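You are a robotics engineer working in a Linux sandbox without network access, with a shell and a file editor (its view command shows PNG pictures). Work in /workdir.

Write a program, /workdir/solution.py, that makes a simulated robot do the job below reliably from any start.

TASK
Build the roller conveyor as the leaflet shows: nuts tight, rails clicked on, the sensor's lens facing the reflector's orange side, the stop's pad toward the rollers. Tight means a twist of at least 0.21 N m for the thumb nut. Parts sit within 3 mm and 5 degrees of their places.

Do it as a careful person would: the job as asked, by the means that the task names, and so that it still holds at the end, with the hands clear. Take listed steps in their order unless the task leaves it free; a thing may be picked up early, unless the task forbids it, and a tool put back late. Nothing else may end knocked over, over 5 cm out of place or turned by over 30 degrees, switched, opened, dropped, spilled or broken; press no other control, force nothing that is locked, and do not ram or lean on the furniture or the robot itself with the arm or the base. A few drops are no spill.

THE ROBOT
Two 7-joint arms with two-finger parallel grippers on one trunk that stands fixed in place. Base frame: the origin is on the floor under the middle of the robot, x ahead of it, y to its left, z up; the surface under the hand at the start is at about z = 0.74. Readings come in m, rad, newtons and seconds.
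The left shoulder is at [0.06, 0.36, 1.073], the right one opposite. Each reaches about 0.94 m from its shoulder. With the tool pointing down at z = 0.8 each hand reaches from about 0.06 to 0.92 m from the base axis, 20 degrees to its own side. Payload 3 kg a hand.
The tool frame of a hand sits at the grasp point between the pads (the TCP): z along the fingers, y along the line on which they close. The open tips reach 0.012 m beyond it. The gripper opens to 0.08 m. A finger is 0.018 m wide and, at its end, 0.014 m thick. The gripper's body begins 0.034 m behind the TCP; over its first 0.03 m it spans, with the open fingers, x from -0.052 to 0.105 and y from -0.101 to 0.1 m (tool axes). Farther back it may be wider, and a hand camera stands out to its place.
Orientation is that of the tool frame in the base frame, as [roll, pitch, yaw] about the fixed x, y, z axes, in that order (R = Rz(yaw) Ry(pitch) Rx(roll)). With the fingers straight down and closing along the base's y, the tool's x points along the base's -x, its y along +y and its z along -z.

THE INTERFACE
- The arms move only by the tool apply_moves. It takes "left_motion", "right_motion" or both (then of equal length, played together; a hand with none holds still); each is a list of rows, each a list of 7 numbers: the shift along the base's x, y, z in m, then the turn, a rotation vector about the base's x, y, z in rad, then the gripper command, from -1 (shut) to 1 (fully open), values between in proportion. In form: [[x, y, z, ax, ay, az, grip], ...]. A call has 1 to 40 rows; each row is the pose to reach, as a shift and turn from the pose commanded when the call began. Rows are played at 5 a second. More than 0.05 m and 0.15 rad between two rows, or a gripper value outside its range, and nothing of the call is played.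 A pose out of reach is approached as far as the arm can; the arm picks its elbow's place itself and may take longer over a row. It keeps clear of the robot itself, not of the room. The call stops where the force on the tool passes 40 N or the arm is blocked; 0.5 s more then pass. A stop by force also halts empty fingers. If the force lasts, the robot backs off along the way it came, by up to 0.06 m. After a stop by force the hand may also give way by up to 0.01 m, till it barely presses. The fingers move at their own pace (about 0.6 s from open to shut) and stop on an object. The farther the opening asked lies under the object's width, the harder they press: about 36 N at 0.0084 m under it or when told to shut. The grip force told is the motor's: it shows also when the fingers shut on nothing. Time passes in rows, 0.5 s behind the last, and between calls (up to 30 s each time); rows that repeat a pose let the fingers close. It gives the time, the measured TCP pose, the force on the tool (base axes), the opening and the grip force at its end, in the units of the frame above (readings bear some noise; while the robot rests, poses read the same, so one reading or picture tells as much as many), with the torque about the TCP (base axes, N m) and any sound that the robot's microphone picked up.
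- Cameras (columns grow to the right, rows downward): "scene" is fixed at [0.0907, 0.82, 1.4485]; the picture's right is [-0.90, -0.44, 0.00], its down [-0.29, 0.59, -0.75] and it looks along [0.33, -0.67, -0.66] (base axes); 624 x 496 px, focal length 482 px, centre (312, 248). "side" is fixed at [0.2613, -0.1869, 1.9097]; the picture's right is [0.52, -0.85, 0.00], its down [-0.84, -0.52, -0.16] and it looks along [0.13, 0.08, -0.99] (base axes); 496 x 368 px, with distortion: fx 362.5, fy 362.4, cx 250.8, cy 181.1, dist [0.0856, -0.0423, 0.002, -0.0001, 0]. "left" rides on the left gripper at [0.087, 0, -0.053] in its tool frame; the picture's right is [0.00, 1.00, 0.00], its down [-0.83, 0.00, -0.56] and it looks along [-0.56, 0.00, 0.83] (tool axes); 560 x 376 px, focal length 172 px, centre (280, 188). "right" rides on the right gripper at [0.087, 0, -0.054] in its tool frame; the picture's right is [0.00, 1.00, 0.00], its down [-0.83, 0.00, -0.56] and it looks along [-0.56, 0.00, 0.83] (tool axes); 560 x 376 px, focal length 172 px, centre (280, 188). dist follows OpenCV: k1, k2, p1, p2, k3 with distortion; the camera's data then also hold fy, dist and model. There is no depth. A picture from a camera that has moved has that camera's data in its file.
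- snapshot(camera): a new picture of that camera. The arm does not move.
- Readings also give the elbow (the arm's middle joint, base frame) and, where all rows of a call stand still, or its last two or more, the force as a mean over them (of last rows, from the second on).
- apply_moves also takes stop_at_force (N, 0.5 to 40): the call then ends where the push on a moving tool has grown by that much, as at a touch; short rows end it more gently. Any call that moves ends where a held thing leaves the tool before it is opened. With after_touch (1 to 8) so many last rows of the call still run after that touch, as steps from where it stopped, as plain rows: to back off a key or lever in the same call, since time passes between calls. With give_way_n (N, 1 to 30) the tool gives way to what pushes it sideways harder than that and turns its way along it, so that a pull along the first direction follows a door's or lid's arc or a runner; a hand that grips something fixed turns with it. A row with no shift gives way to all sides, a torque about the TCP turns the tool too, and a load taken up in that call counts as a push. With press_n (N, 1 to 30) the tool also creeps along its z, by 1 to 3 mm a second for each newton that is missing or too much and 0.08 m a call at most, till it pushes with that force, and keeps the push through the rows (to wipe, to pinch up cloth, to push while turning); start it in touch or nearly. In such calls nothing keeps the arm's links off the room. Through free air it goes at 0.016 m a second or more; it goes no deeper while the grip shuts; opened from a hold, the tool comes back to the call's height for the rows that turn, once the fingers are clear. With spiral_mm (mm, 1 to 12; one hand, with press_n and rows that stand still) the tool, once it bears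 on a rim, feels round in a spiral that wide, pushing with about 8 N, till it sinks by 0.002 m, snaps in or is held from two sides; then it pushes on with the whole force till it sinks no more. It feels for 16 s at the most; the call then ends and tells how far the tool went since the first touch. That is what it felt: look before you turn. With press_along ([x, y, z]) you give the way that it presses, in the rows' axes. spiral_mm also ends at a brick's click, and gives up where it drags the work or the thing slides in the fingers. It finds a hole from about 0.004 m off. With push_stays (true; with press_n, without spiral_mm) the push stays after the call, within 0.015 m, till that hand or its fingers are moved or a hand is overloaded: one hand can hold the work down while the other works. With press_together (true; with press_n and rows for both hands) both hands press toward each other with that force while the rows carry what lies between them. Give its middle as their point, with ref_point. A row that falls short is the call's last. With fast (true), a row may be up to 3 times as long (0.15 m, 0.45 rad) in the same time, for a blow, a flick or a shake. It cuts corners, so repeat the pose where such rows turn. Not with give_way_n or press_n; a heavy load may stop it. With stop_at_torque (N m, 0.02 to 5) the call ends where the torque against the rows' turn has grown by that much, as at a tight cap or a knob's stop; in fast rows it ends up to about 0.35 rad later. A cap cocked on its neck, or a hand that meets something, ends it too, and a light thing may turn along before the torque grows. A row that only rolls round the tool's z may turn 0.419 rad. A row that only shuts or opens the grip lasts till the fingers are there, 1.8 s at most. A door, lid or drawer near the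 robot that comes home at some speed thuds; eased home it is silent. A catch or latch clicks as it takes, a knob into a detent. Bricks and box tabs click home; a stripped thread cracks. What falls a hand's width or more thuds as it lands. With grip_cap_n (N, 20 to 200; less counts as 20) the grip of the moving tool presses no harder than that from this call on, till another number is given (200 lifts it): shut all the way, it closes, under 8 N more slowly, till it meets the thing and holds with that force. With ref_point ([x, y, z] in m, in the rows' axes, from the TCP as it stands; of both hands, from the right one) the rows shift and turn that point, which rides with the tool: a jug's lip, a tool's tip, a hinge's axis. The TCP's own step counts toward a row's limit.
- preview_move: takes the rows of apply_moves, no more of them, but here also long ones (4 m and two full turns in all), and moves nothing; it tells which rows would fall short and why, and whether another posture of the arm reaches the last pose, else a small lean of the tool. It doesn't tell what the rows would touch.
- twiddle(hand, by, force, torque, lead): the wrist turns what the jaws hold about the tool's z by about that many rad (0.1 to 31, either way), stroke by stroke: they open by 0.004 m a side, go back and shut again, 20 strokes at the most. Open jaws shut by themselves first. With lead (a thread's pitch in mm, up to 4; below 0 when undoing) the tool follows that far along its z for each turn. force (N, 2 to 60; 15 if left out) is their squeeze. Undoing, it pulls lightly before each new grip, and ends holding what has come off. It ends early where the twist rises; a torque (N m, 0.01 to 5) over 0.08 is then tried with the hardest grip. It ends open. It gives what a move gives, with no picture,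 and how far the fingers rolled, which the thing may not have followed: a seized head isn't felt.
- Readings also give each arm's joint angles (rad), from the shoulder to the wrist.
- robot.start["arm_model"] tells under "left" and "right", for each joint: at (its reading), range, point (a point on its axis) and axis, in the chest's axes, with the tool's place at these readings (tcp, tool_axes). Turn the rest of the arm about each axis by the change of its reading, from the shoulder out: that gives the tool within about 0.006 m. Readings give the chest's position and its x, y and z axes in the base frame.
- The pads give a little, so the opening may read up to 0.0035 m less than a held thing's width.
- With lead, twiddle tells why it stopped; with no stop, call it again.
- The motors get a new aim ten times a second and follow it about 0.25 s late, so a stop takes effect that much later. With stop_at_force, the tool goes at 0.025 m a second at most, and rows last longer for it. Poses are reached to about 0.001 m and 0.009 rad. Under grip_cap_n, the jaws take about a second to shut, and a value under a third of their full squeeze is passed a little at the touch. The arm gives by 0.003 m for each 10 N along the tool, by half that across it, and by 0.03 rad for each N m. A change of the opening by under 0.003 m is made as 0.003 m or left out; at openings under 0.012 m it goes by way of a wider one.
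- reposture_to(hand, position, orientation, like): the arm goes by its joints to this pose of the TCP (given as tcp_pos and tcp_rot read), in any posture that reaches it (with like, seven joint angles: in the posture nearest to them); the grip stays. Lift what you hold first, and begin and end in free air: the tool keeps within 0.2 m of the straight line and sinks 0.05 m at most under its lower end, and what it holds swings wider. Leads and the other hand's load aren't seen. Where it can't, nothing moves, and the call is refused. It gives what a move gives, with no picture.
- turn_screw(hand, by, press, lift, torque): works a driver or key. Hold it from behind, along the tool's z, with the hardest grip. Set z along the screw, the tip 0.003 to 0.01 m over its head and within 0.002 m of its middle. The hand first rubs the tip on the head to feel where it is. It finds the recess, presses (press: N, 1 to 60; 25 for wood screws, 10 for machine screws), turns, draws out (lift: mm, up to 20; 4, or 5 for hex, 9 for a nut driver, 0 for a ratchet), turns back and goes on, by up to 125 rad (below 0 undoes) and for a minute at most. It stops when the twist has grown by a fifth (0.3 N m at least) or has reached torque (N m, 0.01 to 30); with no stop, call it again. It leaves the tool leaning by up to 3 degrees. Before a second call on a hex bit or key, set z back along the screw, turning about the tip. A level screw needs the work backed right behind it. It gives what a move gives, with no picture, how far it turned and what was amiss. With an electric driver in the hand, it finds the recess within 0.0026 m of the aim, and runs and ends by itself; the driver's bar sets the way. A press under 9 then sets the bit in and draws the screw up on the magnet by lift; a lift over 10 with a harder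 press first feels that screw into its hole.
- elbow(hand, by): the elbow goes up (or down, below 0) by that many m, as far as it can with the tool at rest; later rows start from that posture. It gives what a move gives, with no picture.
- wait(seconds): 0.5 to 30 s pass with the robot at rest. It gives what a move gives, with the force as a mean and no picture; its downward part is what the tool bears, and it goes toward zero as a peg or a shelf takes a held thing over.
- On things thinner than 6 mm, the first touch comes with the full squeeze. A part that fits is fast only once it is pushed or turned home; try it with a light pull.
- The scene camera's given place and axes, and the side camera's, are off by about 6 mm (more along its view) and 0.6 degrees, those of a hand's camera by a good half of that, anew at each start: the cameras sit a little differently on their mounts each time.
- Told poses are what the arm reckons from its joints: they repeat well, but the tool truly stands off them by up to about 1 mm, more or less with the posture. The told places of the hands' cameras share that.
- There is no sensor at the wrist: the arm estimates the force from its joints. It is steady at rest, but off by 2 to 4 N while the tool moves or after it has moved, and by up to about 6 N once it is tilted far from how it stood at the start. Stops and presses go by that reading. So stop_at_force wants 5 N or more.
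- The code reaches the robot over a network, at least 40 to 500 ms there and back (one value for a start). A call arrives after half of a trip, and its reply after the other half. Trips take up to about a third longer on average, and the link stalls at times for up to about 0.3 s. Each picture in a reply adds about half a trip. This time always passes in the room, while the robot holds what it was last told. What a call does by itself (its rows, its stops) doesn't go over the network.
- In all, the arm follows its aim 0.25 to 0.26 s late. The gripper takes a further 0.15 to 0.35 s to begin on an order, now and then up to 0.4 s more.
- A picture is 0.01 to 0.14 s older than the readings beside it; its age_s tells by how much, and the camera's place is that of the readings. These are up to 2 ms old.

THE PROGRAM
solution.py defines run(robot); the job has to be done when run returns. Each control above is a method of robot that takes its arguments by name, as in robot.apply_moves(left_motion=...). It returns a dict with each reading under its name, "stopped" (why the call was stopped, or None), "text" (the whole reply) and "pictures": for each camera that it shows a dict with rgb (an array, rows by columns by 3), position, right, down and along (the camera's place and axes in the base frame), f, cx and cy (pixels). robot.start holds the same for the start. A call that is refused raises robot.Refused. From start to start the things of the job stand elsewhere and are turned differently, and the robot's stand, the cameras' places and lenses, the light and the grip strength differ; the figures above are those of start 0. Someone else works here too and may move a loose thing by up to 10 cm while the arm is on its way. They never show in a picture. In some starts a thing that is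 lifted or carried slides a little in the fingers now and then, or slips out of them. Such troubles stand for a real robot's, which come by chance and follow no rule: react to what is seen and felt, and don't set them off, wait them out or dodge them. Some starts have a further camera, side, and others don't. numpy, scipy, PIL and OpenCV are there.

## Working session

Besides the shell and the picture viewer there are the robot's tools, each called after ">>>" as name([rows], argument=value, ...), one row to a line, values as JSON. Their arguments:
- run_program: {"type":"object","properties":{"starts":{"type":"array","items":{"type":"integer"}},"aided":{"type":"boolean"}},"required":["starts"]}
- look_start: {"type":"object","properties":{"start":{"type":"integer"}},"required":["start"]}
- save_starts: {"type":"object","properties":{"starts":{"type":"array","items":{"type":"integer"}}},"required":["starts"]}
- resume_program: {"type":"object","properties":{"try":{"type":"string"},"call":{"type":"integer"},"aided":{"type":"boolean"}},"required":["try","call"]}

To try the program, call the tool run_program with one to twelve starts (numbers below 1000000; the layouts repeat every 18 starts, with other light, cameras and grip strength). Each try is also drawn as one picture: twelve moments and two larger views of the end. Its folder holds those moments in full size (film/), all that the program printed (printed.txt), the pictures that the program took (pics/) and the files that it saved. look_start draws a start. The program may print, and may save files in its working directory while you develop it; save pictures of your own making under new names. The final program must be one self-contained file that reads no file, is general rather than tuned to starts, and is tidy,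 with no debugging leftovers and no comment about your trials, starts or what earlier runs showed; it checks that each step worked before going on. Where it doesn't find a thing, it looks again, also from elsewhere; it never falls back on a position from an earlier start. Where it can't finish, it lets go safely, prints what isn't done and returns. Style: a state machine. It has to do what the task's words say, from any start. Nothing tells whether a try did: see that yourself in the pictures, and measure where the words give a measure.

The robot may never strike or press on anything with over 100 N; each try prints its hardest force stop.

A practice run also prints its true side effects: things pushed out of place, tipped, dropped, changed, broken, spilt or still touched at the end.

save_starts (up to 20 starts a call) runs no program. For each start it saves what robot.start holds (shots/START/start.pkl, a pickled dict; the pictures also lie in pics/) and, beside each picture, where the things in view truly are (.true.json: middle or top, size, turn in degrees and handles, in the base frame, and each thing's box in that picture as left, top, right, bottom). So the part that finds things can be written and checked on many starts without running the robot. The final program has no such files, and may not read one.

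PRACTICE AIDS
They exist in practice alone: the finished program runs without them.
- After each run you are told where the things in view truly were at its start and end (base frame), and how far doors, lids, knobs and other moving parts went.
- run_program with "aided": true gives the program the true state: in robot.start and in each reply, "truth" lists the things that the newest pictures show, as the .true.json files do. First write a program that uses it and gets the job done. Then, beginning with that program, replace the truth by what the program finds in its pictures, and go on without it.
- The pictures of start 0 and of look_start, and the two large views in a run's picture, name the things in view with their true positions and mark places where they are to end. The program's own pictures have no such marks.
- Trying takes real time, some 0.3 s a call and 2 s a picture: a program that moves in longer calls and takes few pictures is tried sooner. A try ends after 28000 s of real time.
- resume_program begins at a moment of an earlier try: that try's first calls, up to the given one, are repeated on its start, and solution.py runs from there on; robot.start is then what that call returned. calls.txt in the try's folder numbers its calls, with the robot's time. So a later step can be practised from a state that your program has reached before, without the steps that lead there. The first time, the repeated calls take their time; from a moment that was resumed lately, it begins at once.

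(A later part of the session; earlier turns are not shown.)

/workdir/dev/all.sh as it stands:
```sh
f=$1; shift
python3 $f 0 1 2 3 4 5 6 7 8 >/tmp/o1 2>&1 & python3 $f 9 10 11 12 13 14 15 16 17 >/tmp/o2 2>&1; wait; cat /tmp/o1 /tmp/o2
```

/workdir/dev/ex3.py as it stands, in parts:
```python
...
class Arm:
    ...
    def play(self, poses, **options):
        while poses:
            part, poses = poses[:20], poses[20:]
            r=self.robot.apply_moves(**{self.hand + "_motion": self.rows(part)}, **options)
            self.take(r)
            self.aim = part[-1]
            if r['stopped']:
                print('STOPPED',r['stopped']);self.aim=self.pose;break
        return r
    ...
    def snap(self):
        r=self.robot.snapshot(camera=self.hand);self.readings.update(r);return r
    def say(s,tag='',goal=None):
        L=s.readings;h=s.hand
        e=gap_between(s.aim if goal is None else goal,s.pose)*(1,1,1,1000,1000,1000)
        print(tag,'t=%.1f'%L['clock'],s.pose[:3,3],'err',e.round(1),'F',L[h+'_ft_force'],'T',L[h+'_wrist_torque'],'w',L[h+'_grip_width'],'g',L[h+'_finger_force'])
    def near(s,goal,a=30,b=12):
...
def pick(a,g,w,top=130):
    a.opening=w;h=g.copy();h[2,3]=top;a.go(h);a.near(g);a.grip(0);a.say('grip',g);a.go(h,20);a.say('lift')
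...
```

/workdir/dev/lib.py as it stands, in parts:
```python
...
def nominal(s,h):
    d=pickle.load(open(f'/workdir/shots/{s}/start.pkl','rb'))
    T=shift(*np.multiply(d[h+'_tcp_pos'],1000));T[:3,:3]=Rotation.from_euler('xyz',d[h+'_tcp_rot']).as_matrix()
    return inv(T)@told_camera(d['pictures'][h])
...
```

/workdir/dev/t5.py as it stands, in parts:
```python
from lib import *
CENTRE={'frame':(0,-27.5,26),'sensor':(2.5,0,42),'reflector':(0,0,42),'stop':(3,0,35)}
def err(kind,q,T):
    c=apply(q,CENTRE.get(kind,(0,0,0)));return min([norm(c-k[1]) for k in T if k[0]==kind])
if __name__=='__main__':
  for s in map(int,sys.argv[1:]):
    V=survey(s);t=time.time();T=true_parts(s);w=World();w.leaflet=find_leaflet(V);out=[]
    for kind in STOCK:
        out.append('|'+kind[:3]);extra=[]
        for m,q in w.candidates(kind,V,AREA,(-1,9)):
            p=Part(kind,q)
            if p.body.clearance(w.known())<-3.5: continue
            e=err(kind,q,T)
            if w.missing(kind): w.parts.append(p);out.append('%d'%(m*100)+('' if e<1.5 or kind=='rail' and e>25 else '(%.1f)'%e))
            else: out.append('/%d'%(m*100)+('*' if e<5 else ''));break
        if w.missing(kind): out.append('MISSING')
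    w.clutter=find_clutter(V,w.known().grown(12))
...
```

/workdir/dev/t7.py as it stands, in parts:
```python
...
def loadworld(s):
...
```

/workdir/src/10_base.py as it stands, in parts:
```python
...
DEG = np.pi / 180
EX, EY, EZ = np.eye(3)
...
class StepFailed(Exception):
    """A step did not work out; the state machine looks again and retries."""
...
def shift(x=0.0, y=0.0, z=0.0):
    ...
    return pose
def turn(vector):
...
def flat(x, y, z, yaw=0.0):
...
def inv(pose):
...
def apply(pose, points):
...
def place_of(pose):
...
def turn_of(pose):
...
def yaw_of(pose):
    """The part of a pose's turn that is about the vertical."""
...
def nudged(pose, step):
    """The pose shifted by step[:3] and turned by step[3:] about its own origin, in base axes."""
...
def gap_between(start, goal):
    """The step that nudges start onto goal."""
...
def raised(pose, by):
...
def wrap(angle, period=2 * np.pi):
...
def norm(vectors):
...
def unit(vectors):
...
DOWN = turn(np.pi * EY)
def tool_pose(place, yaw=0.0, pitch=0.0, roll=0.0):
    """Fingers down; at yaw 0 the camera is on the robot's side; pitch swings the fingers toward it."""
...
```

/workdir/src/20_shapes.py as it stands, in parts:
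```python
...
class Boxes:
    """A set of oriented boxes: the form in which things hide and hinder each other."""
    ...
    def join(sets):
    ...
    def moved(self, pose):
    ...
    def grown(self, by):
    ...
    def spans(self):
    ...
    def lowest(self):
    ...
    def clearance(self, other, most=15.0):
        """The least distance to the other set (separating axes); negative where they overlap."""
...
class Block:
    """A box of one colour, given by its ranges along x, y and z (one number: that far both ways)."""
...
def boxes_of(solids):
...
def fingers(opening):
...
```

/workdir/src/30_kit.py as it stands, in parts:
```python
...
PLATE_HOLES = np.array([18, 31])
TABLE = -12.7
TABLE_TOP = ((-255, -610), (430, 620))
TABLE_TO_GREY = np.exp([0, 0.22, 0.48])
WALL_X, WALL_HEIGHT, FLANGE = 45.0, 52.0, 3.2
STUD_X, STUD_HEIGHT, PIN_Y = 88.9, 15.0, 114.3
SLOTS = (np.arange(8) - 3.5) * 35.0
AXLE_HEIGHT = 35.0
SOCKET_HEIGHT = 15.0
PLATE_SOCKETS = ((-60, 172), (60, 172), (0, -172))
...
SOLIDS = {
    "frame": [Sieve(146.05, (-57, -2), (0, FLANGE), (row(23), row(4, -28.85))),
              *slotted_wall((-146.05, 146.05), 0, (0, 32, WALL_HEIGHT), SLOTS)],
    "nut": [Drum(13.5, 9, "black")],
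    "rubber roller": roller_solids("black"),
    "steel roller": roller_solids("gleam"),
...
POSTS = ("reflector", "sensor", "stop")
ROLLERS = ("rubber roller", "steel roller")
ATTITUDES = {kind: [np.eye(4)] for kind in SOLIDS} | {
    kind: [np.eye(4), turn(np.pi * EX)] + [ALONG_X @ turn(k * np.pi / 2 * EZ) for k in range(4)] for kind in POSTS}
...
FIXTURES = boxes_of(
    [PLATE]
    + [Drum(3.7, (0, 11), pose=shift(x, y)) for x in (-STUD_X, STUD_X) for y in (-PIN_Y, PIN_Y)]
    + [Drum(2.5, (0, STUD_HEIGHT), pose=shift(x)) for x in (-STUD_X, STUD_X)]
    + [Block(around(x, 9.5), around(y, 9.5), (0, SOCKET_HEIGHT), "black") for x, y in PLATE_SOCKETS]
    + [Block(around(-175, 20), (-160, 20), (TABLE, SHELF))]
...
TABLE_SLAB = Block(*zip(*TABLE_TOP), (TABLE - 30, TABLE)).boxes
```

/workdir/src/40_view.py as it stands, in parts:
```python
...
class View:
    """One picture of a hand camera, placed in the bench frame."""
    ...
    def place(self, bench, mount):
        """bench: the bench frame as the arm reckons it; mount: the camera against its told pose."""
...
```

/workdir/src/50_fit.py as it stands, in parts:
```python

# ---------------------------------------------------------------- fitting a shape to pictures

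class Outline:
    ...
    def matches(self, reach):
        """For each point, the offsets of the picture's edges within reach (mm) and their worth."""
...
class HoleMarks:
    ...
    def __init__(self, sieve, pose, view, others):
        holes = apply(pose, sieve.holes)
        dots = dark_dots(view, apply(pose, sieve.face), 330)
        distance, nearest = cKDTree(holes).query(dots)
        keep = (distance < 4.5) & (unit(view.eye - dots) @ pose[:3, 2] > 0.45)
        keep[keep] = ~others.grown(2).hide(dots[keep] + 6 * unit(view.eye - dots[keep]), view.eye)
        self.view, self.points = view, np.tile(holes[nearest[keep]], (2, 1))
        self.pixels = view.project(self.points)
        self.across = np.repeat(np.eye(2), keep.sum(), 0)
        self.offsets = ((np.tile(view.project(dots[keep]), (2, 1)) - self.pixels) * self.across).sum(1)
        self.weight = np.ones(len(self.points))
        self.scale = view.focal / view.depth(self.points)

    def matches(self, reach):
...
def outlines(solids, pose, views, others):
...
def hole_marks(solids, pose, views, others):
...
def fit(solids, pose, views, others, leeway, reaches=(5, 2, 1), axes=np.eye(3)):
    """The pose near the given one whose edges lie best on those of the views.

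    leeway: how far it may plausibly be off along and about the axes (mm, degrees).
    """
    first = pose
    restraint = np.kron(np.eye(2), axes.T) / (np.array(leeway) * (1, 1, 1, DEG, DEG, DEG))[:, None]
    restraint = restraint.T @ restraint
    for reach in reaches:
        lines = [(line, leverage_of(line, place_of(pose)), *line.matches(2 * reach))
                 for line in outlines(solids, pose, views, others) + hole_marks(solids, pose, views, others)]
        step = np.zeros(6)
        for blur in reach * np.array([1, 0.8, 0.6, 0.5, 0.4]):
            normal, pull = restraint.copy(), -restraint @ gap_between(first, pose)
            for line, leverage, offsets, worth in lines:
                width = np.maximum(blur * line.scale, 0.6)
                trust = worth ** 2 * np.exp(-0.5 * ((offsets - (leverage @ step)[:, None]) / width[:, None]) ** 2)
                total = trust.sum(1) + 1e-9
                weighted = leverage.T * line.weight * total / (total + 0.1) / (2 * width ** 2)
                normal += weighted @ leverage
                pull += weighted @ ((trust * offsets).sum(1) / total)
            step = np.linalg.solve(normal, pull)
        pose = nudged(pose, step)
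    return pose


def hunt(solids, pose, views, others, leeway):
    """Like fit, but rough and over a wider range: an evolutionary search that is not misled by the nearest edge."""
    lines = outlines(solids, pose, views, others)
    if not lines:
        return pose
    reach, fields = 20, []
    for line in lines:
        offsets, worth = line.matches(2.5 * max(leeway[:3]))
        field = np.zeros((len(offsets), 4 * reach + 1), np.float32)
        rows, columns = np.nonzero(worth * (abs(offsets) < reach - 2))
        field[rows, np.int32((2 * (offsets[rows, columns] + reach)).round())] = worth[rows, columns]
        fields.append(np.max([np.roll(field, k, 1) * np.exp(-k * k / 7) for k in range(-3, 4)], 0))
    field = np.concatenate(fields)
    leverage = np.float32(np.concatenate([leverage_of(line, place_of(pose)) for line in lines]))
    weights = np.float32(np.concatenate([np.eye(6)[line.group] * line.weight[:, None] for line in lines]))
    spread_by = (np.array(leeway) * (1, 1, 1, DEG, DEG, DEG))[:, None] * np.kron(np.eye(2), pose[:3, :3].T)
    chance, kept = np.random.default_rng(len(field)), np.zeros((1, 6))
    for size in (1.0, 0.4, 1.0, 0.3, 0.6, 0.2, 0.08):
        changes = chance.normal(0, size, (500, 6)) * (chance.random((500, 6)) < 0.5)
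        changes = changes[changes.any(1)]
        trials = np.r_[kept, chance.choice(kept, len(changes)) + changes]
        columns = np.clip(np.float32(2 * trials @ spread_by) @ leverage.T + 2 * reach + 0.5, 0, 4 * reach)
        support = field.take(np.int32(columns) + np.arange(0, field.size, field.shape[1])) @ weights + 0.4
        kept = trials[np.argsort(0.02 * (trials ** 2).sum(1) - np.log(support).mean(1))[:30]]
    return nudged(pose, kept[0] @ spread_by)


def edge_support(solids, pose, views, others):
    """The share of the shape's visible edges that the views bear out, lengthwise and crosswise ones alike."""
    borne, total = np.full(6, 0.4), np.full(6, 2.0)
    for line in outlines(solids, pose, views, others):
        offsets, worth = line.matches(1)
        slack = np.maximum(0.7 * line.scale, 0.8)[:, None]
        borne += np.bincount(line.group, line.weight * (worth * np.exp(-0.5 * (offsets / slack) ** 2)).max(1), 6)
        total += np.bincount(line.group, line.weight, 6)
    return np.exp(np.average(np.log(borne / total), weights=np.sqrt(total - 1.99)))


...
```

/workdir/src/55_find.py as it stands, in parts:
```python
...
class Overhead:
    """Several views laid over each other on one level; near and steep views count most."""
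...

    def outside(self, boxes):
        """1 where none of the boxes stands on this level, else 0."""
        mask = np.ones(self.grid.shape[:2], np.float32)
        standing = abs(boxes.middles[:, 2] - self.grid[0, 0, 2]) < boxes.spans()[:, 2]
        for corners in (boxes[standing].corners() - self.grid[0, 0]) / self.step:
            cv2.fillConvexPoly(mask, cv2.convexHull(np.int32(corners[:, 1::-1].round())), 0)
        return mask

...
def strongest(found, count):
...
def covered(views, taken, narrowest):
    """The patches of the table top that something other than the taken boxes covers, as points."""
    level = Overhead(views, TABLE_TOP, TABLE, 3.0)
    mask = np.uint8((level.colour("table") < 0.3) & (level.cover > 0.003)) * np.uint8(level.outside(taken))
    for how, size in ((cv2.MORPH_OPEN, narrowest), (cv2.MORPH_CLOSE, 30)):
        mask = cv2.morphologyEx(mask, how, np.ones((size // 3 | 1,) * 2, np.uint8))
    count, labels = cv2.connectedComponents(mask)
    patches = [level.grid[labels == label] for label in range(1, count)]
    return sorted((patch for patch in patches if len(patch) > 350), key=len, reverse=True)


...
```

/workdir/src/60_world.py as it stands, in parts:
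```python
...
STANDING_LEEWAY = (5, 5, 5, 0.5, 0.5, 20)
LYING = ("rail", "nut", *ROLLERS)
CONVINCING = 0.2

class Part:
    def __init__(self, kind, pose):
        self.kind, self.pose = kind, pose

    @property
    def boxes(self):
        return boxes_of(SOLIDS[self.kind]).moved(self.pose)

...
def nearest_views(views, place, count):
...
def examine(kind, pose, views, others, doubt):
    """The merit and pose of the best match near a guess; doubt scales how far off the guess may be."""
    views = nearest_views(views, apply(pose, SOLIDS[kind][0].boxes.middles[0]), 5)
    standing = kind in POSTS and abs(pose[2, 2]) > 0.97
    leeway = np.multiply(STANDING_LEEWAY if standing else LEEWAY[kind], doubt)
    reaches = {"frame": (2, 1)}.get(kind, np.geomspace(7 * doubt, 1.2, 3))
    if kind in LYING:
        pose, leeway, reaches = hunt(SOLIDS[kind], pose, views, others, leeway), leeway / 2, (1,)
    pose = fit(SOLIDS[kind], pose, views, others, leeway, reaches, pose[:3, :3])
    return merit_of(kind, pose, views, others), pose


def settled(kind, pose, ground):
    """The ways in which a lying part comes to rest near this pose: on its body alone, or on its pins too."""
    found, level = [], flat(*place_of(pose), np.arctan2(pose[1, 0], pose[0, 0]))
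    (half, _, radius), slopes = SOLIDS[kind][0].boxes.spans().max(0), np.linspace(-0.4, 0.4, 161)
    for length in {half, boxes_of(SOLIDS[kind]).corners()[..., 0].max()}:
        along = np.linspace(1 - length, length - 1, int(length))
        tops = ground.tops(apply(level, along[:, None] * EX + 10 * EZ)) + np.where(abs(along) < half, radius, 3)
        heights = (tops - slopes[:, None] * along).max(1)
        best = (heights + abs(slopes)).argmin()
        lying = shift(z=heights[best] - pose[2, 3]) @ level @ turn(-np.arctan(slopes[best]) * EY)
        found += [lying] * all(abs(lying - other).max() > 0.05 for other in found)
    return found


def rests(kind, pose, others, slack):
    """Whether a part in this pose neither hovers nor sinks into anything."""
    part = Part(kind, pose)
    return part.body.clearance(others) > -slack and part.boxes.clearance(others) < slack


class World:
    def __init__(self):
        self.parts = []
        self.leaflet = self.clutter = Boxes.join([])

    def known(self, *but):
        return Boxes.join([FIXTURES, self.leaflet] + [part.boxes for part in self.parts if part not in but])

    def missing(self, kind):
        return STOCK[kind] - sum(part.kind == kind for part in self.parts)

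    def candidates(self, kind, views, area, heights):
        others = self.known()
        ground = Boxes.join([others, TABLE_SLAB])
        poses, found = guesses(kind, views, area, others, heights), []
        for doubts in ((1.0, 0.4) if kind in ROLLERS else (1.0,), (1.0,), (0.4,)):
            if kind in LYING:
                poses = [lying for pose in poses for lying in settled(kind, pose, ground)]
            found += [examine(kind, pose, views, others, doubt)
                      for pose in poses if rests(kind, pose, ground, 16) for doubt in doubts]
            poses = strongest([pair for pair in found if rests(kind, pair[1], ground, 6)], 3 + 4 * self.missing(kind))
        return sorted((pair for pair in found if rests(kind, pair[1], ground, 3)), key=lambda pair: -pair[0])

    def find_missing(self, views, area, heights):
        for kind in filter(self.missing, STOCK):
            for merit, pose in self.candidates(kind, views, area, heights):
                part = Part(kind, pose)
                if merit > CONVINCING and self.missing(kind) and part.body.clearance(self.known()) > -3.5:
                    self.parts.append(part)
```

```bash
cd /workdir
python3 - <<'EOF'
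p='/workdir/src/50_fit.py';s=open(p).read()
s=s.replace("def hunt(solids, pose, views, others, leeway):","def hunt(solids, pose, views, others, leeway, axes):").replace("np.kron(np.eye(2), pose[:3, :3].T)","np.kron(np.eye(2), axes.T)")
s=s.replace("np.full(6, 0.4), np.full(6, 2.0)","np.full(7, 0.4), np.full(7, 2.0)").replace(".max(1), 6)",".max(1), 7)").replace("line.weight, 6)","line.weight, 7)")
s=s.replace('''    for line in outlines(solids, pose, views, others):
        offsets, worth = line.matches(1)''','''    for line in outlines(solids, pose, views, others) + hole_marks(solids, pose, views, others):
        offsets, worth = line.matches(1)''')
s=s.replace("        self.weight = np.ones(len(self.points))\n","        self.weight, self.group = np.ones(len(self.points)), np.full(len(self.points), 6)\n")
open(p,'w').write(s)
p='/workdir/src/30_kit.py';s=open(p).read()
s=s.replace("TABLE = -12.7\n","SURFACE = 740.0\nTABLE = -12.7\n").replace("AXLE_HEIGHT = 35.0\n","AXLE_HEIGHT, RAIL_HEIGHT = 35.0, 54.5\nNUT_CAUGHT, NUT_TIGHT = 18.4, 12.3\n")
s+='''CONVEYOR = Block(104, 152, (0, 64)).boxes


# ---------------------------------------------------------------- the leaflet's steps

class Job:
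    """One part to be fitted. It is let go `drop` above its seat; nuts and rails are then made fast."""

    def __init__(self, name, kind, seat, drop=0.0):
        self.name, self.kind, self.seat, self.drop = name, kind, seat, drop
        self.part, self.fast, self.failures = None, False, 0

    def takes(self, part):
        """Whether the part sits in this job's place."""
        if part.kind != self.kind:
            return False
        off = place_of(part.pose) - place_of(self.seat)
        if self.kind == "nut":
            return norm(off[:2]) < 3 and off[2] < self.drop + 2.5 and part.pose[2, 2] > np.cos(8 * DEG)
        axes = np.diag(part.pose.T @ self.seat)[:3]
        return norm(off) < 3 and (abs(axes[0]) if self.kind in LYING else axes.min()) > np.cos(5 * DEG)

    @property
    def done(self):
        return self.part is not None and (self.fast or self.kind not in ("nut", "rail"))


def leaflet_jobs():
    sides = (("far", 1), ("near", -1))
    rubber_slots = (1, 3)
    jobs = [Job(f"{name} frame", "frame", flat(side * WALL_X, 0, 0, side * np.pi / 2)) for name, side in sides]
    jobs += [Job(f"{name} nut", "nut", shift(side * STUD_X, 0, NUT_TIGHT), NUT_CAUGHT - NUT_TIGHT)
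             for name, side in sides]
    jobs += [Job(f"{kind} in slot {slot + 1}", kind, shift(0, SLOTS[slot], AXLE_HEIGHT), 13.0)
             for kind in ROLLERS for slot in reversed(range(len(SLOTS)))
             if (slot in rubber_slots) == (kind == "rubber roller")]
    jobs += [Job(f"{name} rail", "rail", flat(side * WALL_X, 0, RAIL_HEIGHT, np.pi / 2)) for name, side in sides]
    near, far, end = PLATE_SOCKETS
    return jobs + [Job("reflector", "reflector", flat(*far, 0, np.pi)), Job("sensor", "sensor", flat(*near, 0, 0)),
                   Job("stop", "stop", flat(*end, 0, np.pi / 2))]
'''
s=s.replace("ATTITUDES =",'LYING = ("rail", "nut", *ROLLERS)\nATTITUDES =')
open(p,'w').write(s)
p='/workdir/src/60_world.py';s=open(p).read()
s=s.replace('LYING = ("rail", "nut", *ROLLERS)\n','').replace("views, others, leeway), leeway / 2","views, others, leeway, pose[:3, :3]), leeway / 2")
s=s.replace("CONVINCING = 0.2","PLAUSIBLE, CONVINCING = 0.19, 0.27")
s=s.replace('''    def __init__(self, kind, pose):
        self.kind, self.pose = kind, pose
''','''    def __init__(self, kind, pose, merit=1.0):
        self.kind, self.pose, self.merit = kind, pose, merit

    @property
    def middle(self):
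        return apply(self.pose, SOLIDS[self.kind][0].boxes.middles[0])
''').replace("nearest_views(views, apply(pose, SOLIDS[kind][0].boxes.middles[0]), 5)","nearest_views(views, Part(kind, pose).middle, 5)")
s=s.replace("return boxes_of(SOLIDS[self.kind]).moved(self.pose)","return HULLS[self.kind].moved(self.pose)").replace("boxes_of(SOLIDS[kind]).corners()","HULLS[kind].corners()").replace("\nSTOCK =","\nHULLS = {kind: boxes_of(solids) for kind, solids in SOLIDS.items()}\nSTOCK =")
i=s.index('class World');j=s.index('    def missing')
s=s[:i]+'''class World:
    """The parts that have been seen, the jobs that they serve, and what else stands about."""

    def __init__(self):
        self.parts, self.jobs = [], leaflet_jobs()
        self.leaflet = self.clutter = Boxes.join([])

    @property
    def loose(self):
        return [part for part in self.parts if all(job.part is not part for job in self.jobs)]

    def known(self, *but):
        return Boxes.join([FIXTURES, self.leaflet] + [part.boxes for part in self.parts if part not in but])

    def obstacles(self, *but):
        return Boxes.join([self.known(*but), TABLE_SLAB, self.clutter])

    def add(self, part):
        self.parts.append(part)
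        for job in self.jobs:
            if job.part is None and job.takes(part):
                job.part = part

    def forget(self, part):
        self.parts = [other for other in self.parts if other is not part]
        for job in self.jobs:
            if job.part is part:
                job.part = None

'''+s[j:]
s=s[:s.index("                part = Part(kind, pose)\n                if merit")]+'''                part = Part(kind, pose, merit)
                if merit > PLAUSIBLE and self.missing(kind) and part.body.clearance(self.known()) > -3:
                    self.add(part)
'''
open(p,'w').write(s)
EOF
sed -i 's/p.body.clearance(w.known())<-3.5/p.body.clearance(w.known())<-3/' dev/t5.py
cat > src/70_arm.py <<'EOF'


# ---------------------------------------------------------------- the arms

WRIST_BACK, WRIST_ASIDE = 207.0, 88.0
SPAN_LIMITS, SPAN_EASY = (220.0, 713.0), (250.0, 690.0)
TWIST_LIMIT, TWIST_EASY = 2.7, 2.3
WRIST = Block(58, 58, 58).boxes
COLUMN = Block(85, 95, (-340, 80)).boxes


class Arm:
    """One arm with its hand and camera. All poses are those of the tool, in the bench frame."""

    def __init__(self, robot, readings, hand):
        self.robot, self.readings, self.hand = robot, readings, hand
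        self.side = 1 if hand == "left" else -1
        self.bench, self.mount = shift(z=SURFACE - TABLE), np.eye(4)
        self.told_shoulder = 1000 * np.add(readings["chest position"], readings["arm_model"][hand]["point"][0])
        self.told_aim, self.opening = self.told_pose, FULL_OPENING
        self.sounds = ""

    @property
    def told_pose(self):
        pose = shift(*np.multiply(self.readings[self.hand + "_tcp_pos"], 1000))
        pose[:3, :3] = Rotation.from_euler("xyz", self.readings[self.hand + "_tcp_rot"]).as_matrix()
        return pose

    @property
    def pose(self):
        return inv(self.bench) @ self.told_pose

    @property
    def aim(self):
        return inv(self.bench) @ self.told_aim

    @property
    def shoulder(self):
        return (self.told_shoulder - self.bench[:3, 3]) @ self.bench[:3, :3]

    @property
    def width(self):
        return 1000 * self.readings[self.hand + "_grip_width"]

    @property
    def resting_pose(self):
        return tool_pose(self.shoulder + (290, 140 * self.side, -25))

    def wrist(self, pose):
        behind = pose[:3, 3] - WRIST_BACK * pose[:3, 2]
        inward = self.shoulder - behind
        return behind + WRIST_ASIDE * unit(inward - inward @ pose[:3, 2] * pose[:3, 2])

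    def span(self, pose):
        return norm(self.wrist(pose) - self.shoulder)

    def middle_yaw(self, pose):
        """The yaw at which the last joint would stand in the middle of its range."""
        out = pose[:3, 3] - WRIST_BACK * pose[:3, 2] - self.shoulder
        return np.arctan2(out[1], out[0]) - self.side * np.pi / 4

    def twist(self, pose):
        return wrap(yaw_of(pose @ DOWN) - self.middle_yaw(pose))

    def strain(self, pose):
        """0 for a pose that the arm takes with ease, more near its limits, infinite beyond them."""
        span, twist = self.span(pose), abs(self.twist(pose))
        across = (self.shoulder[1] - pose[1, 3]) * self.side - 0.5 * (pose[0, 3] - self.shoulder[0])
        if not SPAN_LIMITS[0] < span < SPAN_LIMITS[1] or twist > TWIST_LIMIT or across > 400:
            return np.inf
        return (max(0, SPAN_EASY[0] - span, span - SPAN_EASY[1]) / 20 + max(0, twist - TWIST_EASY) * 2
                + max(0, across - 250) / 150)

    def boxes(self, pose):
        return Boxes.join([HAND.moved(pose), WRIST.moved(shift(*self.wrist(pose)))])

    def within_reach(self, pose):
        for _ in range(40):
            span = self.span(pose)
            excess = span - np.clip(span, SPAN_LIMITS[0] + 5, SPAN_LIMITS[1])
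            if abs(excess) < 0.5:
                break
            pose = shift(*-excess * unit((self.wrist(pose) - self.shoulder) * (1, 1, 0))) @ pose
        return pose

    def line(self, start, goal, step=44.0, swing=0.125):
        """Poses on the straight way to the goal; the hand turns the way round that its last joint allows."""
        def coordinates(pose):
            yaw = self.middle_yaw(pose) + self.twist(pose)
            return np.r_[pose[:3, 3], turn_of(pose @ DOWN @ turn(-yaw * EZ))[:2], yaw]
        first, last = coordinates(start), coordinates(goal)
        count = int(np.ceil(max(1, norm((last - first)[:3]) / step, norm((last - first)[3:]) / swing)))
        return [shift(*at[:3]) @ turn((at[3], at[4], 0)) @ turn(at[5] * EZ) @ DOWN
                for at in np.linspace(first, last, count + 1)[1:]]

    def row(self, pose, opening):
        gap = gap_between(self.told_aim, self.bench @ pose)
        return [float(value) for value in (*gap[:3] / 1000, *gap[3:], 2 * opening / FULL_OPENING - 1)]

    def call(self, control, **arguments):
        try:
            reply = getattr(self.robot, control)(**arguments)
        except self.robot.Refused as refusal:
            raise StepFailed(f"{control} was refused: {refusal}") from refusal
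        self.readings.update(reply)
        self.sounds += str(reply.get("heard") or "")
        return reply

    def reaches(self, poses):
        """Whether the robot says that the arm can go through these poses in turn."""
        way = [pose for start, goal in zip([self.aim] + poses, poses) for pose in self.line(start, goal, 250, 1.0)]
        rows = [self.row(self.within_reach(pose), self.opening) for pose in way[:40]]
        return "fall short" not in self.call("preview_move", **{self.hand + "_motion": rows})["text"]

    def play(self, poses, openings=None, **options):
        """Goes through the poses; returns why the robot stopped short, or None."""
        steps = list(zip(poses, openings or itertools.repeat(self.opening)))
        while steps:
            rows = list(itertools.takewhile(lambda row: norm(row[3:6]) < 2.9, itertools.starmap(self.row, steps[:40])))
            stopped = self.call("apply_moves", **{self.hand + "_motion": rows}, **options)["stopped"]
            (pose, self.opening), steps = steps[len(rows) - 1], steps[len(rows):]
            self.told_aim = self.told_pose if stopped else self.bench @ pose
            if stopped:
                return stopped
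        return None

    def follow(self, poses):
        """Goes through poses in free air and makes sure that the tool arrives."""
        for _ in range(3):
            if stopped := self.play(poses + poses[-1:]):
                raise StepFailed(f"the {self.hand} arm was stopped: {stopped}")
            miss = gap_between(self.told_aim, self.told_pose)
            arrived = norm(miss[:3]) < 2 and norm(miss[3:]) < 0.02
            self.told_aim = nudged(self.told_aim, miss * (0.3 if arrived else 1))
            if arrived:
                return
            poses = self.line(self.aim, poses[-1], 20)
        raise StepFailed(f"the {self.hand} arm falls short")

    def go(self, goal, step=30.0):
        self.follow(self.line(self.aim, goal, step))

    def feel(self, goal, force, step=4.0):
        """Goes slowly toward the goal until something resists; returns how much of the way is left."""
        way = unit(place_of(goal) - place_of(self.aim))
        stopped = self.play(self.line(self.aim, goal, step), stop_at_force=force)
        left = (place_of(goal) - place_of(self.pose)) @ way
        if stopped:
            self.told_aim = self.bench @ shift(*-left * way) @ goal
        return left

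    def travel(self, goal, obstacles, load=()):
        """Goes up, across and down to the goal, no higher than the hand and its load (boxes) need."""
        obstacles = Boxes.join([obstacles, COLUMN.moved(shift(*self.shoulder))])
        tips = Boxes.join([fingers(round(max(self.opening, self.width))), *load])
        start = self.aim
        for height in np.arange(min(start[2, 3], goal[2, 3]), 400, 20):
            up, over = (self.within_reach(raised(pose, max(0, height - pose[2, 3]))) for pose in (start, goal))
            across = [self.within_reach(pose) for pose in self.line(up, over)]
            if all(Boxes.join([self.boxes(pose), tips.moved(pose)]).clearance(obstacles, 20) > 16 for pose in across):
                corners = [start, up, *across, goal]
                return self.follow([pose for ends in zip(corners, corners[1:]) for pose in self.line(*ends, 46, 0.135)])
        raise StepFailed("there is no free way")

    def grip(self, opening):
        self.play([self.aim], [opening])

    def view_of(self, picture):
        return View(picture, self.told_pose, self.width, self.bench, self.mount)

    def look(self):
        return self.view_of(self.call("snapshot", camera=self.hand)["pictures"][self.hand])

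    def look_from(self, eye, yaw, pitch, obstacles):
        """Takes a picture from as near this place of the camera as reach and obstacles allow."""
        for _ in range(30):
            pose = tool_pose(eye, yaw * DEG, pitch * DEG) @ shift(*-CAMERA_PLACE)
            excess = np.sign(self.span(pose) - np.clip(self.span(pose), *SPAN_EASY))
            hindered = Boxes.join([self.boxes(pose), fingers(FULL_OPENING).moved(pose)]).clearance(obstacles, 30) < 25
            overwound = np.sign(self.twist(pose)) * (abs(self.twist(pose)) > TWIST_EASY)
            if not (excess or hindered or overwound):
                break
            eye = eye - 8 * excess * unit((eye - self.shoulder) * (1, 1, 0)) + hindered * np.array([-10, 0, 10])
            yaw, pitch = yaw - 10 * overwound, pitch - 4 * excess * np.cos(yaw * DEG)
        self.opening = FULL_OPENING
        self.travel(pose, obstacles)
        return self.look()
EOF
cat > src/80_plan.py <<'EOF'


# ---------------------------------------------------------------- choosing how to take a part and where to put it

Grasp = collections.namedtuple("Grasp", "tool width cost")
Move = collections.namedtuple("Move", "cost arm part grasp spin opening goal release job")
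Screwing = collections.namedtuple("Screwing", "cost arm tool")

HOVER = 40.0
STROKE, STROKE_OPENING = 47 * DEG, 35
DETOUR = 3.5


def grasps_at(anchor, yaw, width, pitches, stand_offs, cost=0.0):
    """Grasps from above that close across the anchor; stand_offs: the cost of each distance of the TCP from it."""
    return [Grasp(tool_pose(anchor, yaw + flip, pitch * DEG) @ shift(z=-stand_off), width, cost + extra)
            for flip in (0, np.pi) for pitch in {*pitches, *np.negative(pitches)}
            for stand_off, extra in stand_offs.items()]


@functools.lru_cache(maxsize=None)
def grasps_of(kind):
    if kind == "frame":
        sets = [grasps_at((x, 0, 44), 0, 4, (0, 10, 20), {0: 0, 7: 1}, abs(x) / 25) for x in (-35, 0, 35)]
    elif kind == "rail":
        sets = [grasps_at((x, 0, 0), 0, 12, (0, 10, 20), {7.5: 0, 12: 0.6, 16: 2}, abs(x) / 35)
                for x in range(-90, 91, 30)]
    elif kind == "nut":
        sets = [grasps_at((0, 0, 0), 0, 27, (0, 8, 16, 26), {12: 0, 15.5: 1.5})]
    elif kind in ROLLERS:
        sets = [grasps_at((x, 0, 0), 0, 20, (0, 14, 28), {7: 0, 10: 0.6}, abs(x) / 25) for x in (-27, -14, 0, 14, 27)]
        sets.append(grasps_at((0, 0, 0), np.pi / 2, 76, (0,), {17.6: 2.5}))
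    else:
        head = boxes_of(SOLIDS[kind][:1] + SOLIDS[kind][2:]).corners().reshape(-1, 3)
        middle, size = (head.min(0) + head.max(0)) / 2, np.ptp(head, axis=0)
        sets = [grasps_at(middle * (0, 1, 1), 0, size[1], range(0, 151, 15), {9: 0, 15: 0.4, 2: 0.3}),
                grasps_at(middle, np.pi / 2, size[0], range(0, 151, 15), {9: 0, 2: 0.3}, 0.7)]
    return [grasp for grasp in sum(sets, []) if HAND.moved(grasp.tool).clearance(HULLS[kind]) > 4]


def spins_of(kind):
    """Turns that leave a part looking the same."""
    if kind in ROLLERS:
        return [turn(angle * DEG * EX) for angle in (0, -13, 13, -26, 26, -40, 40)]
    return [turn(angle * DEG * EZ) for angle in range(0, 180, 15)] if kind == "nut" else [np.eye(4)]


def backed_off(tool, by):
    """The tool drawn away from a grasp: as straight up as its pads allow."""
    return shift(*by * unit(EZ - tool[2, 1] * tool[:3, 1])) @ tool


def ease(arm, tool):
    """What a pose and the hover above it cost the arm."""
    lean = np.arccos(min(1, -tool[2, 2])) / DEG
    return (lean / 28) ** 2 + max(arm.strain(tool), arm.strain(backed_off(tool, HOVER))) if lean < 62 else np.inf


def room_for(arm, tool, width, obstacles, margins):
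    """The cost of how close the hand comes to things, and the best of the openings that the margins offer."""
    poses = (tool, backed_off(tool, 20))
    body = Boxes.join(map(arm.boxes, poses)).clearance(obstacles, 12)
    best = (np.inf, None)
    for margin, extra in margins.items() if body > 3 else ():
        opening = int(min(FULL_OPENING, max(12, width + margin)))
        if extra < best[0]:
            gap = Boxes.join(map(fingers(opening).moved, poses)).clearance(obstacles, 4)
            if gap > 0.5:
                best = min(best, (extra + (4 - gap) ** 2 / 5 + (12 - body) ** 2 / 35, opening))
    return best


def near(boxes, place, reach=330):
    return boxes[(abs(boxes.middles - place) < boxes.spans() + reach).all(1)]


def lifts_freely(part, obstacles):
    """Whether the part can rise without taking anything along."""
    least = min(0, part.boxes.clearance(obstacles)) - 0.7
    return all(part.boxes.moved(shift(z=z)).clearance(obstacles, 3) > (least if z < 24 else 1.5)
               for z in range(8, 90, 10))


class Planner:
    def __init__(self, world, arms):
        self.world, self.arms = world, arms
        self.busy = None
        self.mishaps = collections.Counter()

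    def effort(self, arm, tool):
        """A small cost for the time that it takes to get there."""
        return 0.5 * (arm is not self.busy) + 0.05 * abs(arm.twist(tool) - arm.twist(arm.aim))

    def moves(self, part, goal, obstacles, job=None, slack=0.0):
        """The best ways to take the part to the goal in one go, cheapest first."""
        there, here = near(obstacles, place_of(goal)), near(obstacles, part.middle)
        if not lifts_freely(part, here[here.middles[:, 2] + here.spans()[:, 2] > part.body.lowest()]):
            return []
        flips = (0, np.pi) if part.kind in LYING else (0,)
        goals = [goal @ turn(flip * EZ) @ spin for flip in flips for spin in spins_of(part.kind)]
        grasps = grasps_of(part.kind)

        @functools.lru_cache(maxsize=None)
        def placings(arm, number):
            found = []
            for cost, k in sorted((ease(arm, pose @ grasps[number].tool), k) for k, pose in enumerate(goals)):
                if cost < min([total + 0.2 for total, _, _ in found], default=np.inf):
                    tight, release = room_for(arm, goals[k] @ grasps[number].tool, grasps[number].width, there,
                                              {12: 0, 8: 0.05, 4: 0.1})
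                    found += [(cost + tight, goals[k], release)] * bool(release)
            return found

        picks = [(grasp.cost + self.mishaps[part.kind, number] + ease(arm, part.pose @ spin @ grasp.tool),
                  arm, number, spin)
                 for arm in self.arms if norm((arm.shoulder - part.middle)[:2]) < 930
                 for number, grasp in enumerate(grasps) for spin in spins_of(part.kind)]
        moves, bound = [], 20.0
        for cost, arm, number, spin in sorted(picks, key=lambda pick: pick[0]):
            if cost > bound:
                break
            tool = part.pose @ spin @ grasps[number].tool
            tight, opening = room_for(arm, tool, grasps[number].width, here, {14: 0, 9: 0.4, 5: 1.3})
            cost += tight + self.effort(arm, tool)
            for more, pose, release in placings(arm, number) if cost < bound else ():
                more += 0.05 * abs(arm.twist(tool) - arm.twist(pose @ grasps[number].tool))
                moves.append(Move(cost + more, arm, part, number, spin, opening, pose, release, job))
                bound = min(bound, cost + more + slack)
        return sorted(moves, key=lambda move: move.cost)

    def first_in_reach(self, moves):
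        for move in moves[:4] + moves[4::max(1, len(moves) // 12)]:
            grasp = grasps_of(move.part.kind)[move.grasp].tool
            tools = (move.part.pose @ move.spin @ grasp, move.goal @ grasp)
            if move.arm.reaches([backed_off(tool, by) for tool in tools for by in (100, 0, 100)]):
                return move
        return None

    def obstacles_at(self, job):
        """What will stand on the bench when the job's turn comes, loose parts left aside."""
        earlier = self.world.jobs[:self.world.jobs.index(job)]
        return Boxes.join([self.world.obstacles(*self.world.loose)]
                          + [Part(other.kind, other.seat).boxes for other in earlier if other.part is None])

    def later_cost(self, part):
        """What it will cost to fit the part from where it lies, once its turn has come."""
        job = next((job for job in self.world.jobs if job.kind == part.kind and job.part is None), None)
        moves = self.moves(part, raised(job.seat, job.drop), self.obstacles_at(job)) if job else []
        return moves[0].cost if moves else 20.0

    def resting_poses(self, part):
        """Poses for the part on free places of the table, the handiest first."""
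        table = Overhead([], TABLE_TOP, TABLE, 5.0)
        things = Boxes.join([self.world.known(part), self.world.clutter, CONVEYOR.grown(25)])
        room = 5 * ndimage.distance_transform_edt(np.pad(table.outside(things, 300), 1))[1:-1, 1:-1]
        spots = table.grid[::3, ::3].reshape(-1, 3) * (1, 1, 0)
        costs = norm(spots - part.middle) + norm(spots) + 3 * np.maximum(spots[:, 0] - 120, 0)
        reach = np.min([norm((spots - arm.shoulder)[:, :2]) for arm in self.arms], 0)
        costs += 6 * abs(reach - np.clip(reach, 380, 700))
        tall = part.kind not in LYING
        for other in self.world.loose + [Part(job.kind, job.seat) for job in self.world.jobs if tall]:
            if other is not part and (tall or other.kind not in LYING):
                costs += 10 * np.maximum(140 - norm((spots - other.middle)[:, :2]), 0)
        attitudes = [np.eye(4)]
        if part.kind in POSTS and part.pose[2, 2] < 0.7:
            attitudes = [pose for pose in ATTITUDES[part.kind] if pose[2, 0] > -0.5 and pose[2, 2] > -0.5
                         and pose[2, 2] - part.pose[2, 2] < 1.5]
        found = []
        for attitude, yaw in itertools.product(attitudes, np.arange(4 if tall else 2) * np.pi / 2):
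            corners = HULLS[part.kind].moved(turn(yaw * EZ) @ attitude).corners().reshape(-1, 3)
            middle = np.r_[(corners.min(0) + corners.max(0))[:2] / 2, corners[:, 2].min() - TABLE]
            least = ndimage.minimum_filter(room, np.int32(np.ptp(corners[:, :2], axis=0) / 5) + 1)[::3, ::3].ravel()
            totals = np.where(least > 24, costs + 8 * np.maximum(45 - least, 0), np.inf)
            for _ in range(3):
                best = totals.argmin()
                if np.isfinite(totals[best]):
                    found.append((-totals[best], flat(*spots[best] - middle, yaw) @ attitude))
                totals[norm(spots - spots[best]) < 120] = np.inf
        return strongest(found, 24)

    def aside(self, part, obstacles):
        """The move to a free place from where the part can be fitted later; or None."""
        options = []
        for rank, pose in enumerate(self.resting_poses(part)):
            if moves := self.moves(part, pose, obstacles, slack=0.5):
                later = self.later_cost(Part(part.kind, pose)) + 0.1 * rank
                options += [move._replace(cost=move.cost + later) for move in moves[:3]]
            if options and rank >= min(move.cost for move in options) * 2 - 4:
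                break
        return self.first_in_reach(sorted(options, key=lambda move: move.cost))

    def fitting(self, job, parts, obstacles_for):
        """The move that fits the handiest of the parts, or else brings it to a better place; or None."""
        goal = raised(job.seat, job.drop)
        moves = [move for part in parts for move in self.moves(part, goal, obstacles_for(part), job, slack=1.0)]
        return self.first_in_reach(sorted(moves, key=lambda move: move.cost))

    def screwing(self, job, obstacles):
        """The handiest way to hold the hand in the middle of its strokes on a nut; or None."""
        options = []
        for arm, yaw, pitch in itertools.product(self.arms, (0, np.pi), (0, -4, 4, -8, 8)):
            tool = tool_pose(place_of(job.seat) + 13.5 * EZ, yaw, pitch * DEG)
            poses = [nudged(tool, np.r_[0, 0, 0, angle * EZ]) for angle in np.linspace(-STROKE, STROKE, 9)]
            if Boxes.join(map(arm.boxes, poses)).clearance(obstacles) > 4:
                cost = max(map(arm.strain, poses)) + abs(pitch) / 3 + self.effort(arm, tool)
                options += [Screwing(cost, arm, tool)] * bool(np.isfinite(cost))
        return min(options, key=lambda option: option.cost, default=None)

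    def unblocked(self, plan, places, spared=()):
        """What plan(ignored parts) gives, unless loose parts near the places hinder: then the move of one of them."""
        best = plan(())
        if best and best.cost < DETOUR or len(spared) > 3:
            return best
        distances = {part: min(norm((part.boxes.middles - place)[:, :2]).min() for place in places)
                     for part in self.world.loose if part not in spared}
        neighbours = sorted((part for part in distances if distances[part] < 170),
                            key=lambda part: (part.kind not in POSTS, distances[part]))
        groups = [[part] for part in neighbours] + [neighbours[:count + 1] for count in range(1, len(neighbours))]
        for group in groups:
            free = plan(group)
            if free and (not best or free.cost + DETOUR * len(group) < best.cost):
                if move := self.cleared(group[-1], spared):
                    return move
        return best

    def cleared(self, part, spared=()):
        """The move that sets the part aside, or first one that is in its way; or None."""
        return self.unblocked(lambda ignored: self.aside(part, self.world.obstacles(part, *ignored)),
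                              [part.middle], (*spared, part))

    def in_the_way(self, job):
        """The loose parts that lie where the job's part goes, or that it would shut in."""
        space = CONVEYOR if job.kind == "frame" else Part(job.kind, job.seat).boxes
        for part in self.world.loose:
            gap = part.boxes.clearance(space, 120)
            if part.kind != job.kind and (gap < 4 or job.kind == "frame" and gap < 120 and self.later_cost(part) > 9):
                yield part

    def next_step(self, job):
        """The move or the screwing that brings the job forward."""
        world = self.world
        if job.part:
            step = self.unblocked(lambda ignored: self.screwing(job, world.obstacles(*ignored)), [place_of(job.seat)])
        else:
            parts = sorted((part for part in world.loose if part.kind == job.kind), key=lambda part: norm(part.middle))
            steps = itertools.chain(map(self.cleared, self.in_the_way(job)), self.fittings(job, parts),
                                    map(self.cleared, parts))
            step = next(filter(None, steps), None)
        if step is None:
            raise StepFailed(f"no way found for the {job.name}")
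        return step

    def fittings(self, job, parts):
        """Steps toward fitting one of the parts: an easy one if there is any, else whatever it takes."""
        best = self.fitting(job, parts, self.world.obstacles)
        yield best if best and best.cost < DETOUR + 1 else None
        for part in [best.part] if best else parts:
            yield self.unblocked(
                lambda ignored: self.fitting(job, [part], lambda own: self.world.obstacles(own, *ignored)),
                [part.middle, place_of(job.seat)], (part,))
EOF
python3 - <<'EOF'
p='/workdir/src/55_find.py';s=open(p).read()
s=s.replace('''    def outside(self, boxes):
        """1 where none of the boxes stands on this level, else 0."""''','''    def outside(self, boxes, within=0.0):
        """1 where none of the boxes comes within that height of this level, else 0."""''').replace("< boxes.spans()[:, 2]\n","< boxes.spans()[:, 2] + within\n")
s=s.replace("np.uint8(level.outside(taken))","np.uint8(level.outside(taken, 100))")
open(p,'w').write(s)
p='/workdir/src/10_base.py';s=open(p).read()
s="import collections\n"+s
open(p,'w').write(s)
EOF
cd dev; sh all.sh t5.py | cut -c1-190
```

```text
0 38s |fra 65 65 /20 |rai 63 58 |rub 42 31 /9 |sen 40 |sto 53 |nut 46 43 /7 |ste 44 42 27 27 25 23(16.9) /19 |ref 50 clutter 2
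1 54s |fra 68 64 |rai 75 67 |rub 53 47 /11 |sen 32 |sto 41 |nut 50 43 /3 |ste 45 44 39 33 33 32(1.9) /18 |ref 49 clutter 2
2 47s |fra 63 61 |rai 71 70 |rub 48 48(1.5) /5 |sen 41 |sto 40 |nut 46 45 /7 |ste 42 41 39 36(1.5) 29(2.2) 29 /18 |ref 47 clutter 2
3 59s |fra 64 62 /38 |rai 66 64 |rub 58 45 /13 |sen 36 |sto 37 |nut 51 44 /10 |ste 47 45(1.8) 45 41 39 37 /19 |ref 42 /17 clutter 2
4 58s |fra 60 57 /22* |rai 64 61 |rub 48 45 /9 |sen 47 |sto 42 |nut 48 27 /4 |ste 42 39 36 33 28 27 /16 |ref 32 /18 clutter 2
5 58s |fra 67 66 /23 |rai 66 63 |rub 53(1.6) 52 /13 |sen 35 |sto 40 |nut 47 23 /9 |ste 49 40 39 36(1.6) 34 32 /17 |ref 38 /16 clutter 2
6 50s |fra 67 63 |rai 72 64 |rub 47 46 /10 |sen 44(1.6) |sto 42 |nut 45 31 /6 |ste 50 48 39 37 36(1.8) 35(1.8) /19 |ref 42 /19 clutter 2
7 61s |fra 66 66 /35 |rai 71 67 |rub 51 41(1.7) /9 |sen 44 |sto 42 |nut 50 43 /5 |ste 45 43 39 38(1.7) 36 31 /18 |ref 32 /14 clutter 2
8 50s |fra 65 64 /25 |rai 66 53 |rub 48(1.7) 40 /7 |sen 36 |sto 40 |nut 51 50 /6 |ste 40 35 35 32 27 26(2.2) /20 |ref 34 /16 clutter 2
9 57s |fra 62 61 /16 |rai 71 66 |rub 46 44 /8 |sen 34(1.6) |sto 43 |nut 46 46 /7 |ste 42 42 37 36(1.6) 33 26(1.9) /19 |ref 27 /14 clutter 2
10 65s |fra 60 55 |rai 69 59 |rub 43 40 /22 |sen 28 |sto 37 |nut 52 49 /10 |ste 39 39 37 34 30 28(1.5) /17 |ref 30 /15 clutter 2
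11 47s |fra 55 55 /37 |rai 68 65 |rub 47 46 /9 |sen 38 |sto 41 |nut 48 45 /3 |ste 45 44 40 38 38 26(1.7) /16 |ref 50(1.7) clutter 2
12 53s |fra 65 63 |rai 66 65 |rub 59 45 /17 |sen 36 |sto 35 |nut 50 40 /14 |ste 41 41 40 38 36 34 /17 |ref 38 /15 clutter 2
13 43s |fra 63 60 /37 |rai 70 69 |rub 45 42 /10 |sen 41 |sto 40 |nut 50 49 /7 |ste 44 40 39(1.6) 38 38 27 /19 |ref 48 clutter 2
14 60s |fra 55 55 /35 |rai 76 58 |rub 49 38 /12 |sen 43 |sto 36(1.6) |nut 46 42 /9 |ste 43 41 37 37 34 33(475.1) /32* |ref 40 /17 clutter 2
15 68s |fra 64 58 /20 |rai 71 65 |rub 51 48 /7 |sen 42 |sto 40 |nut 60 48 /8 |ste 45 44 42 33 29 27 /22 |ref 32 /18 clutter 2
16 51s |fra 64(1.6) 60(1.6) /40 |rai 75 71 |rub 49 48 /11 |sen 35 |sto 42 |nut 55 44 /11 |ste 39 33 32(3.0) 32 29(1.5) 26(1.7) /19 |ref 39 clutter 2
17 40s |fra 64 62 |rai 70 64 |rub 46 44 /7 |sen 33 |sto 39 |nut 55 36 /5 |ste 41 41 38 36 31 30 /20 |ref 42 /17 clutter 2
```

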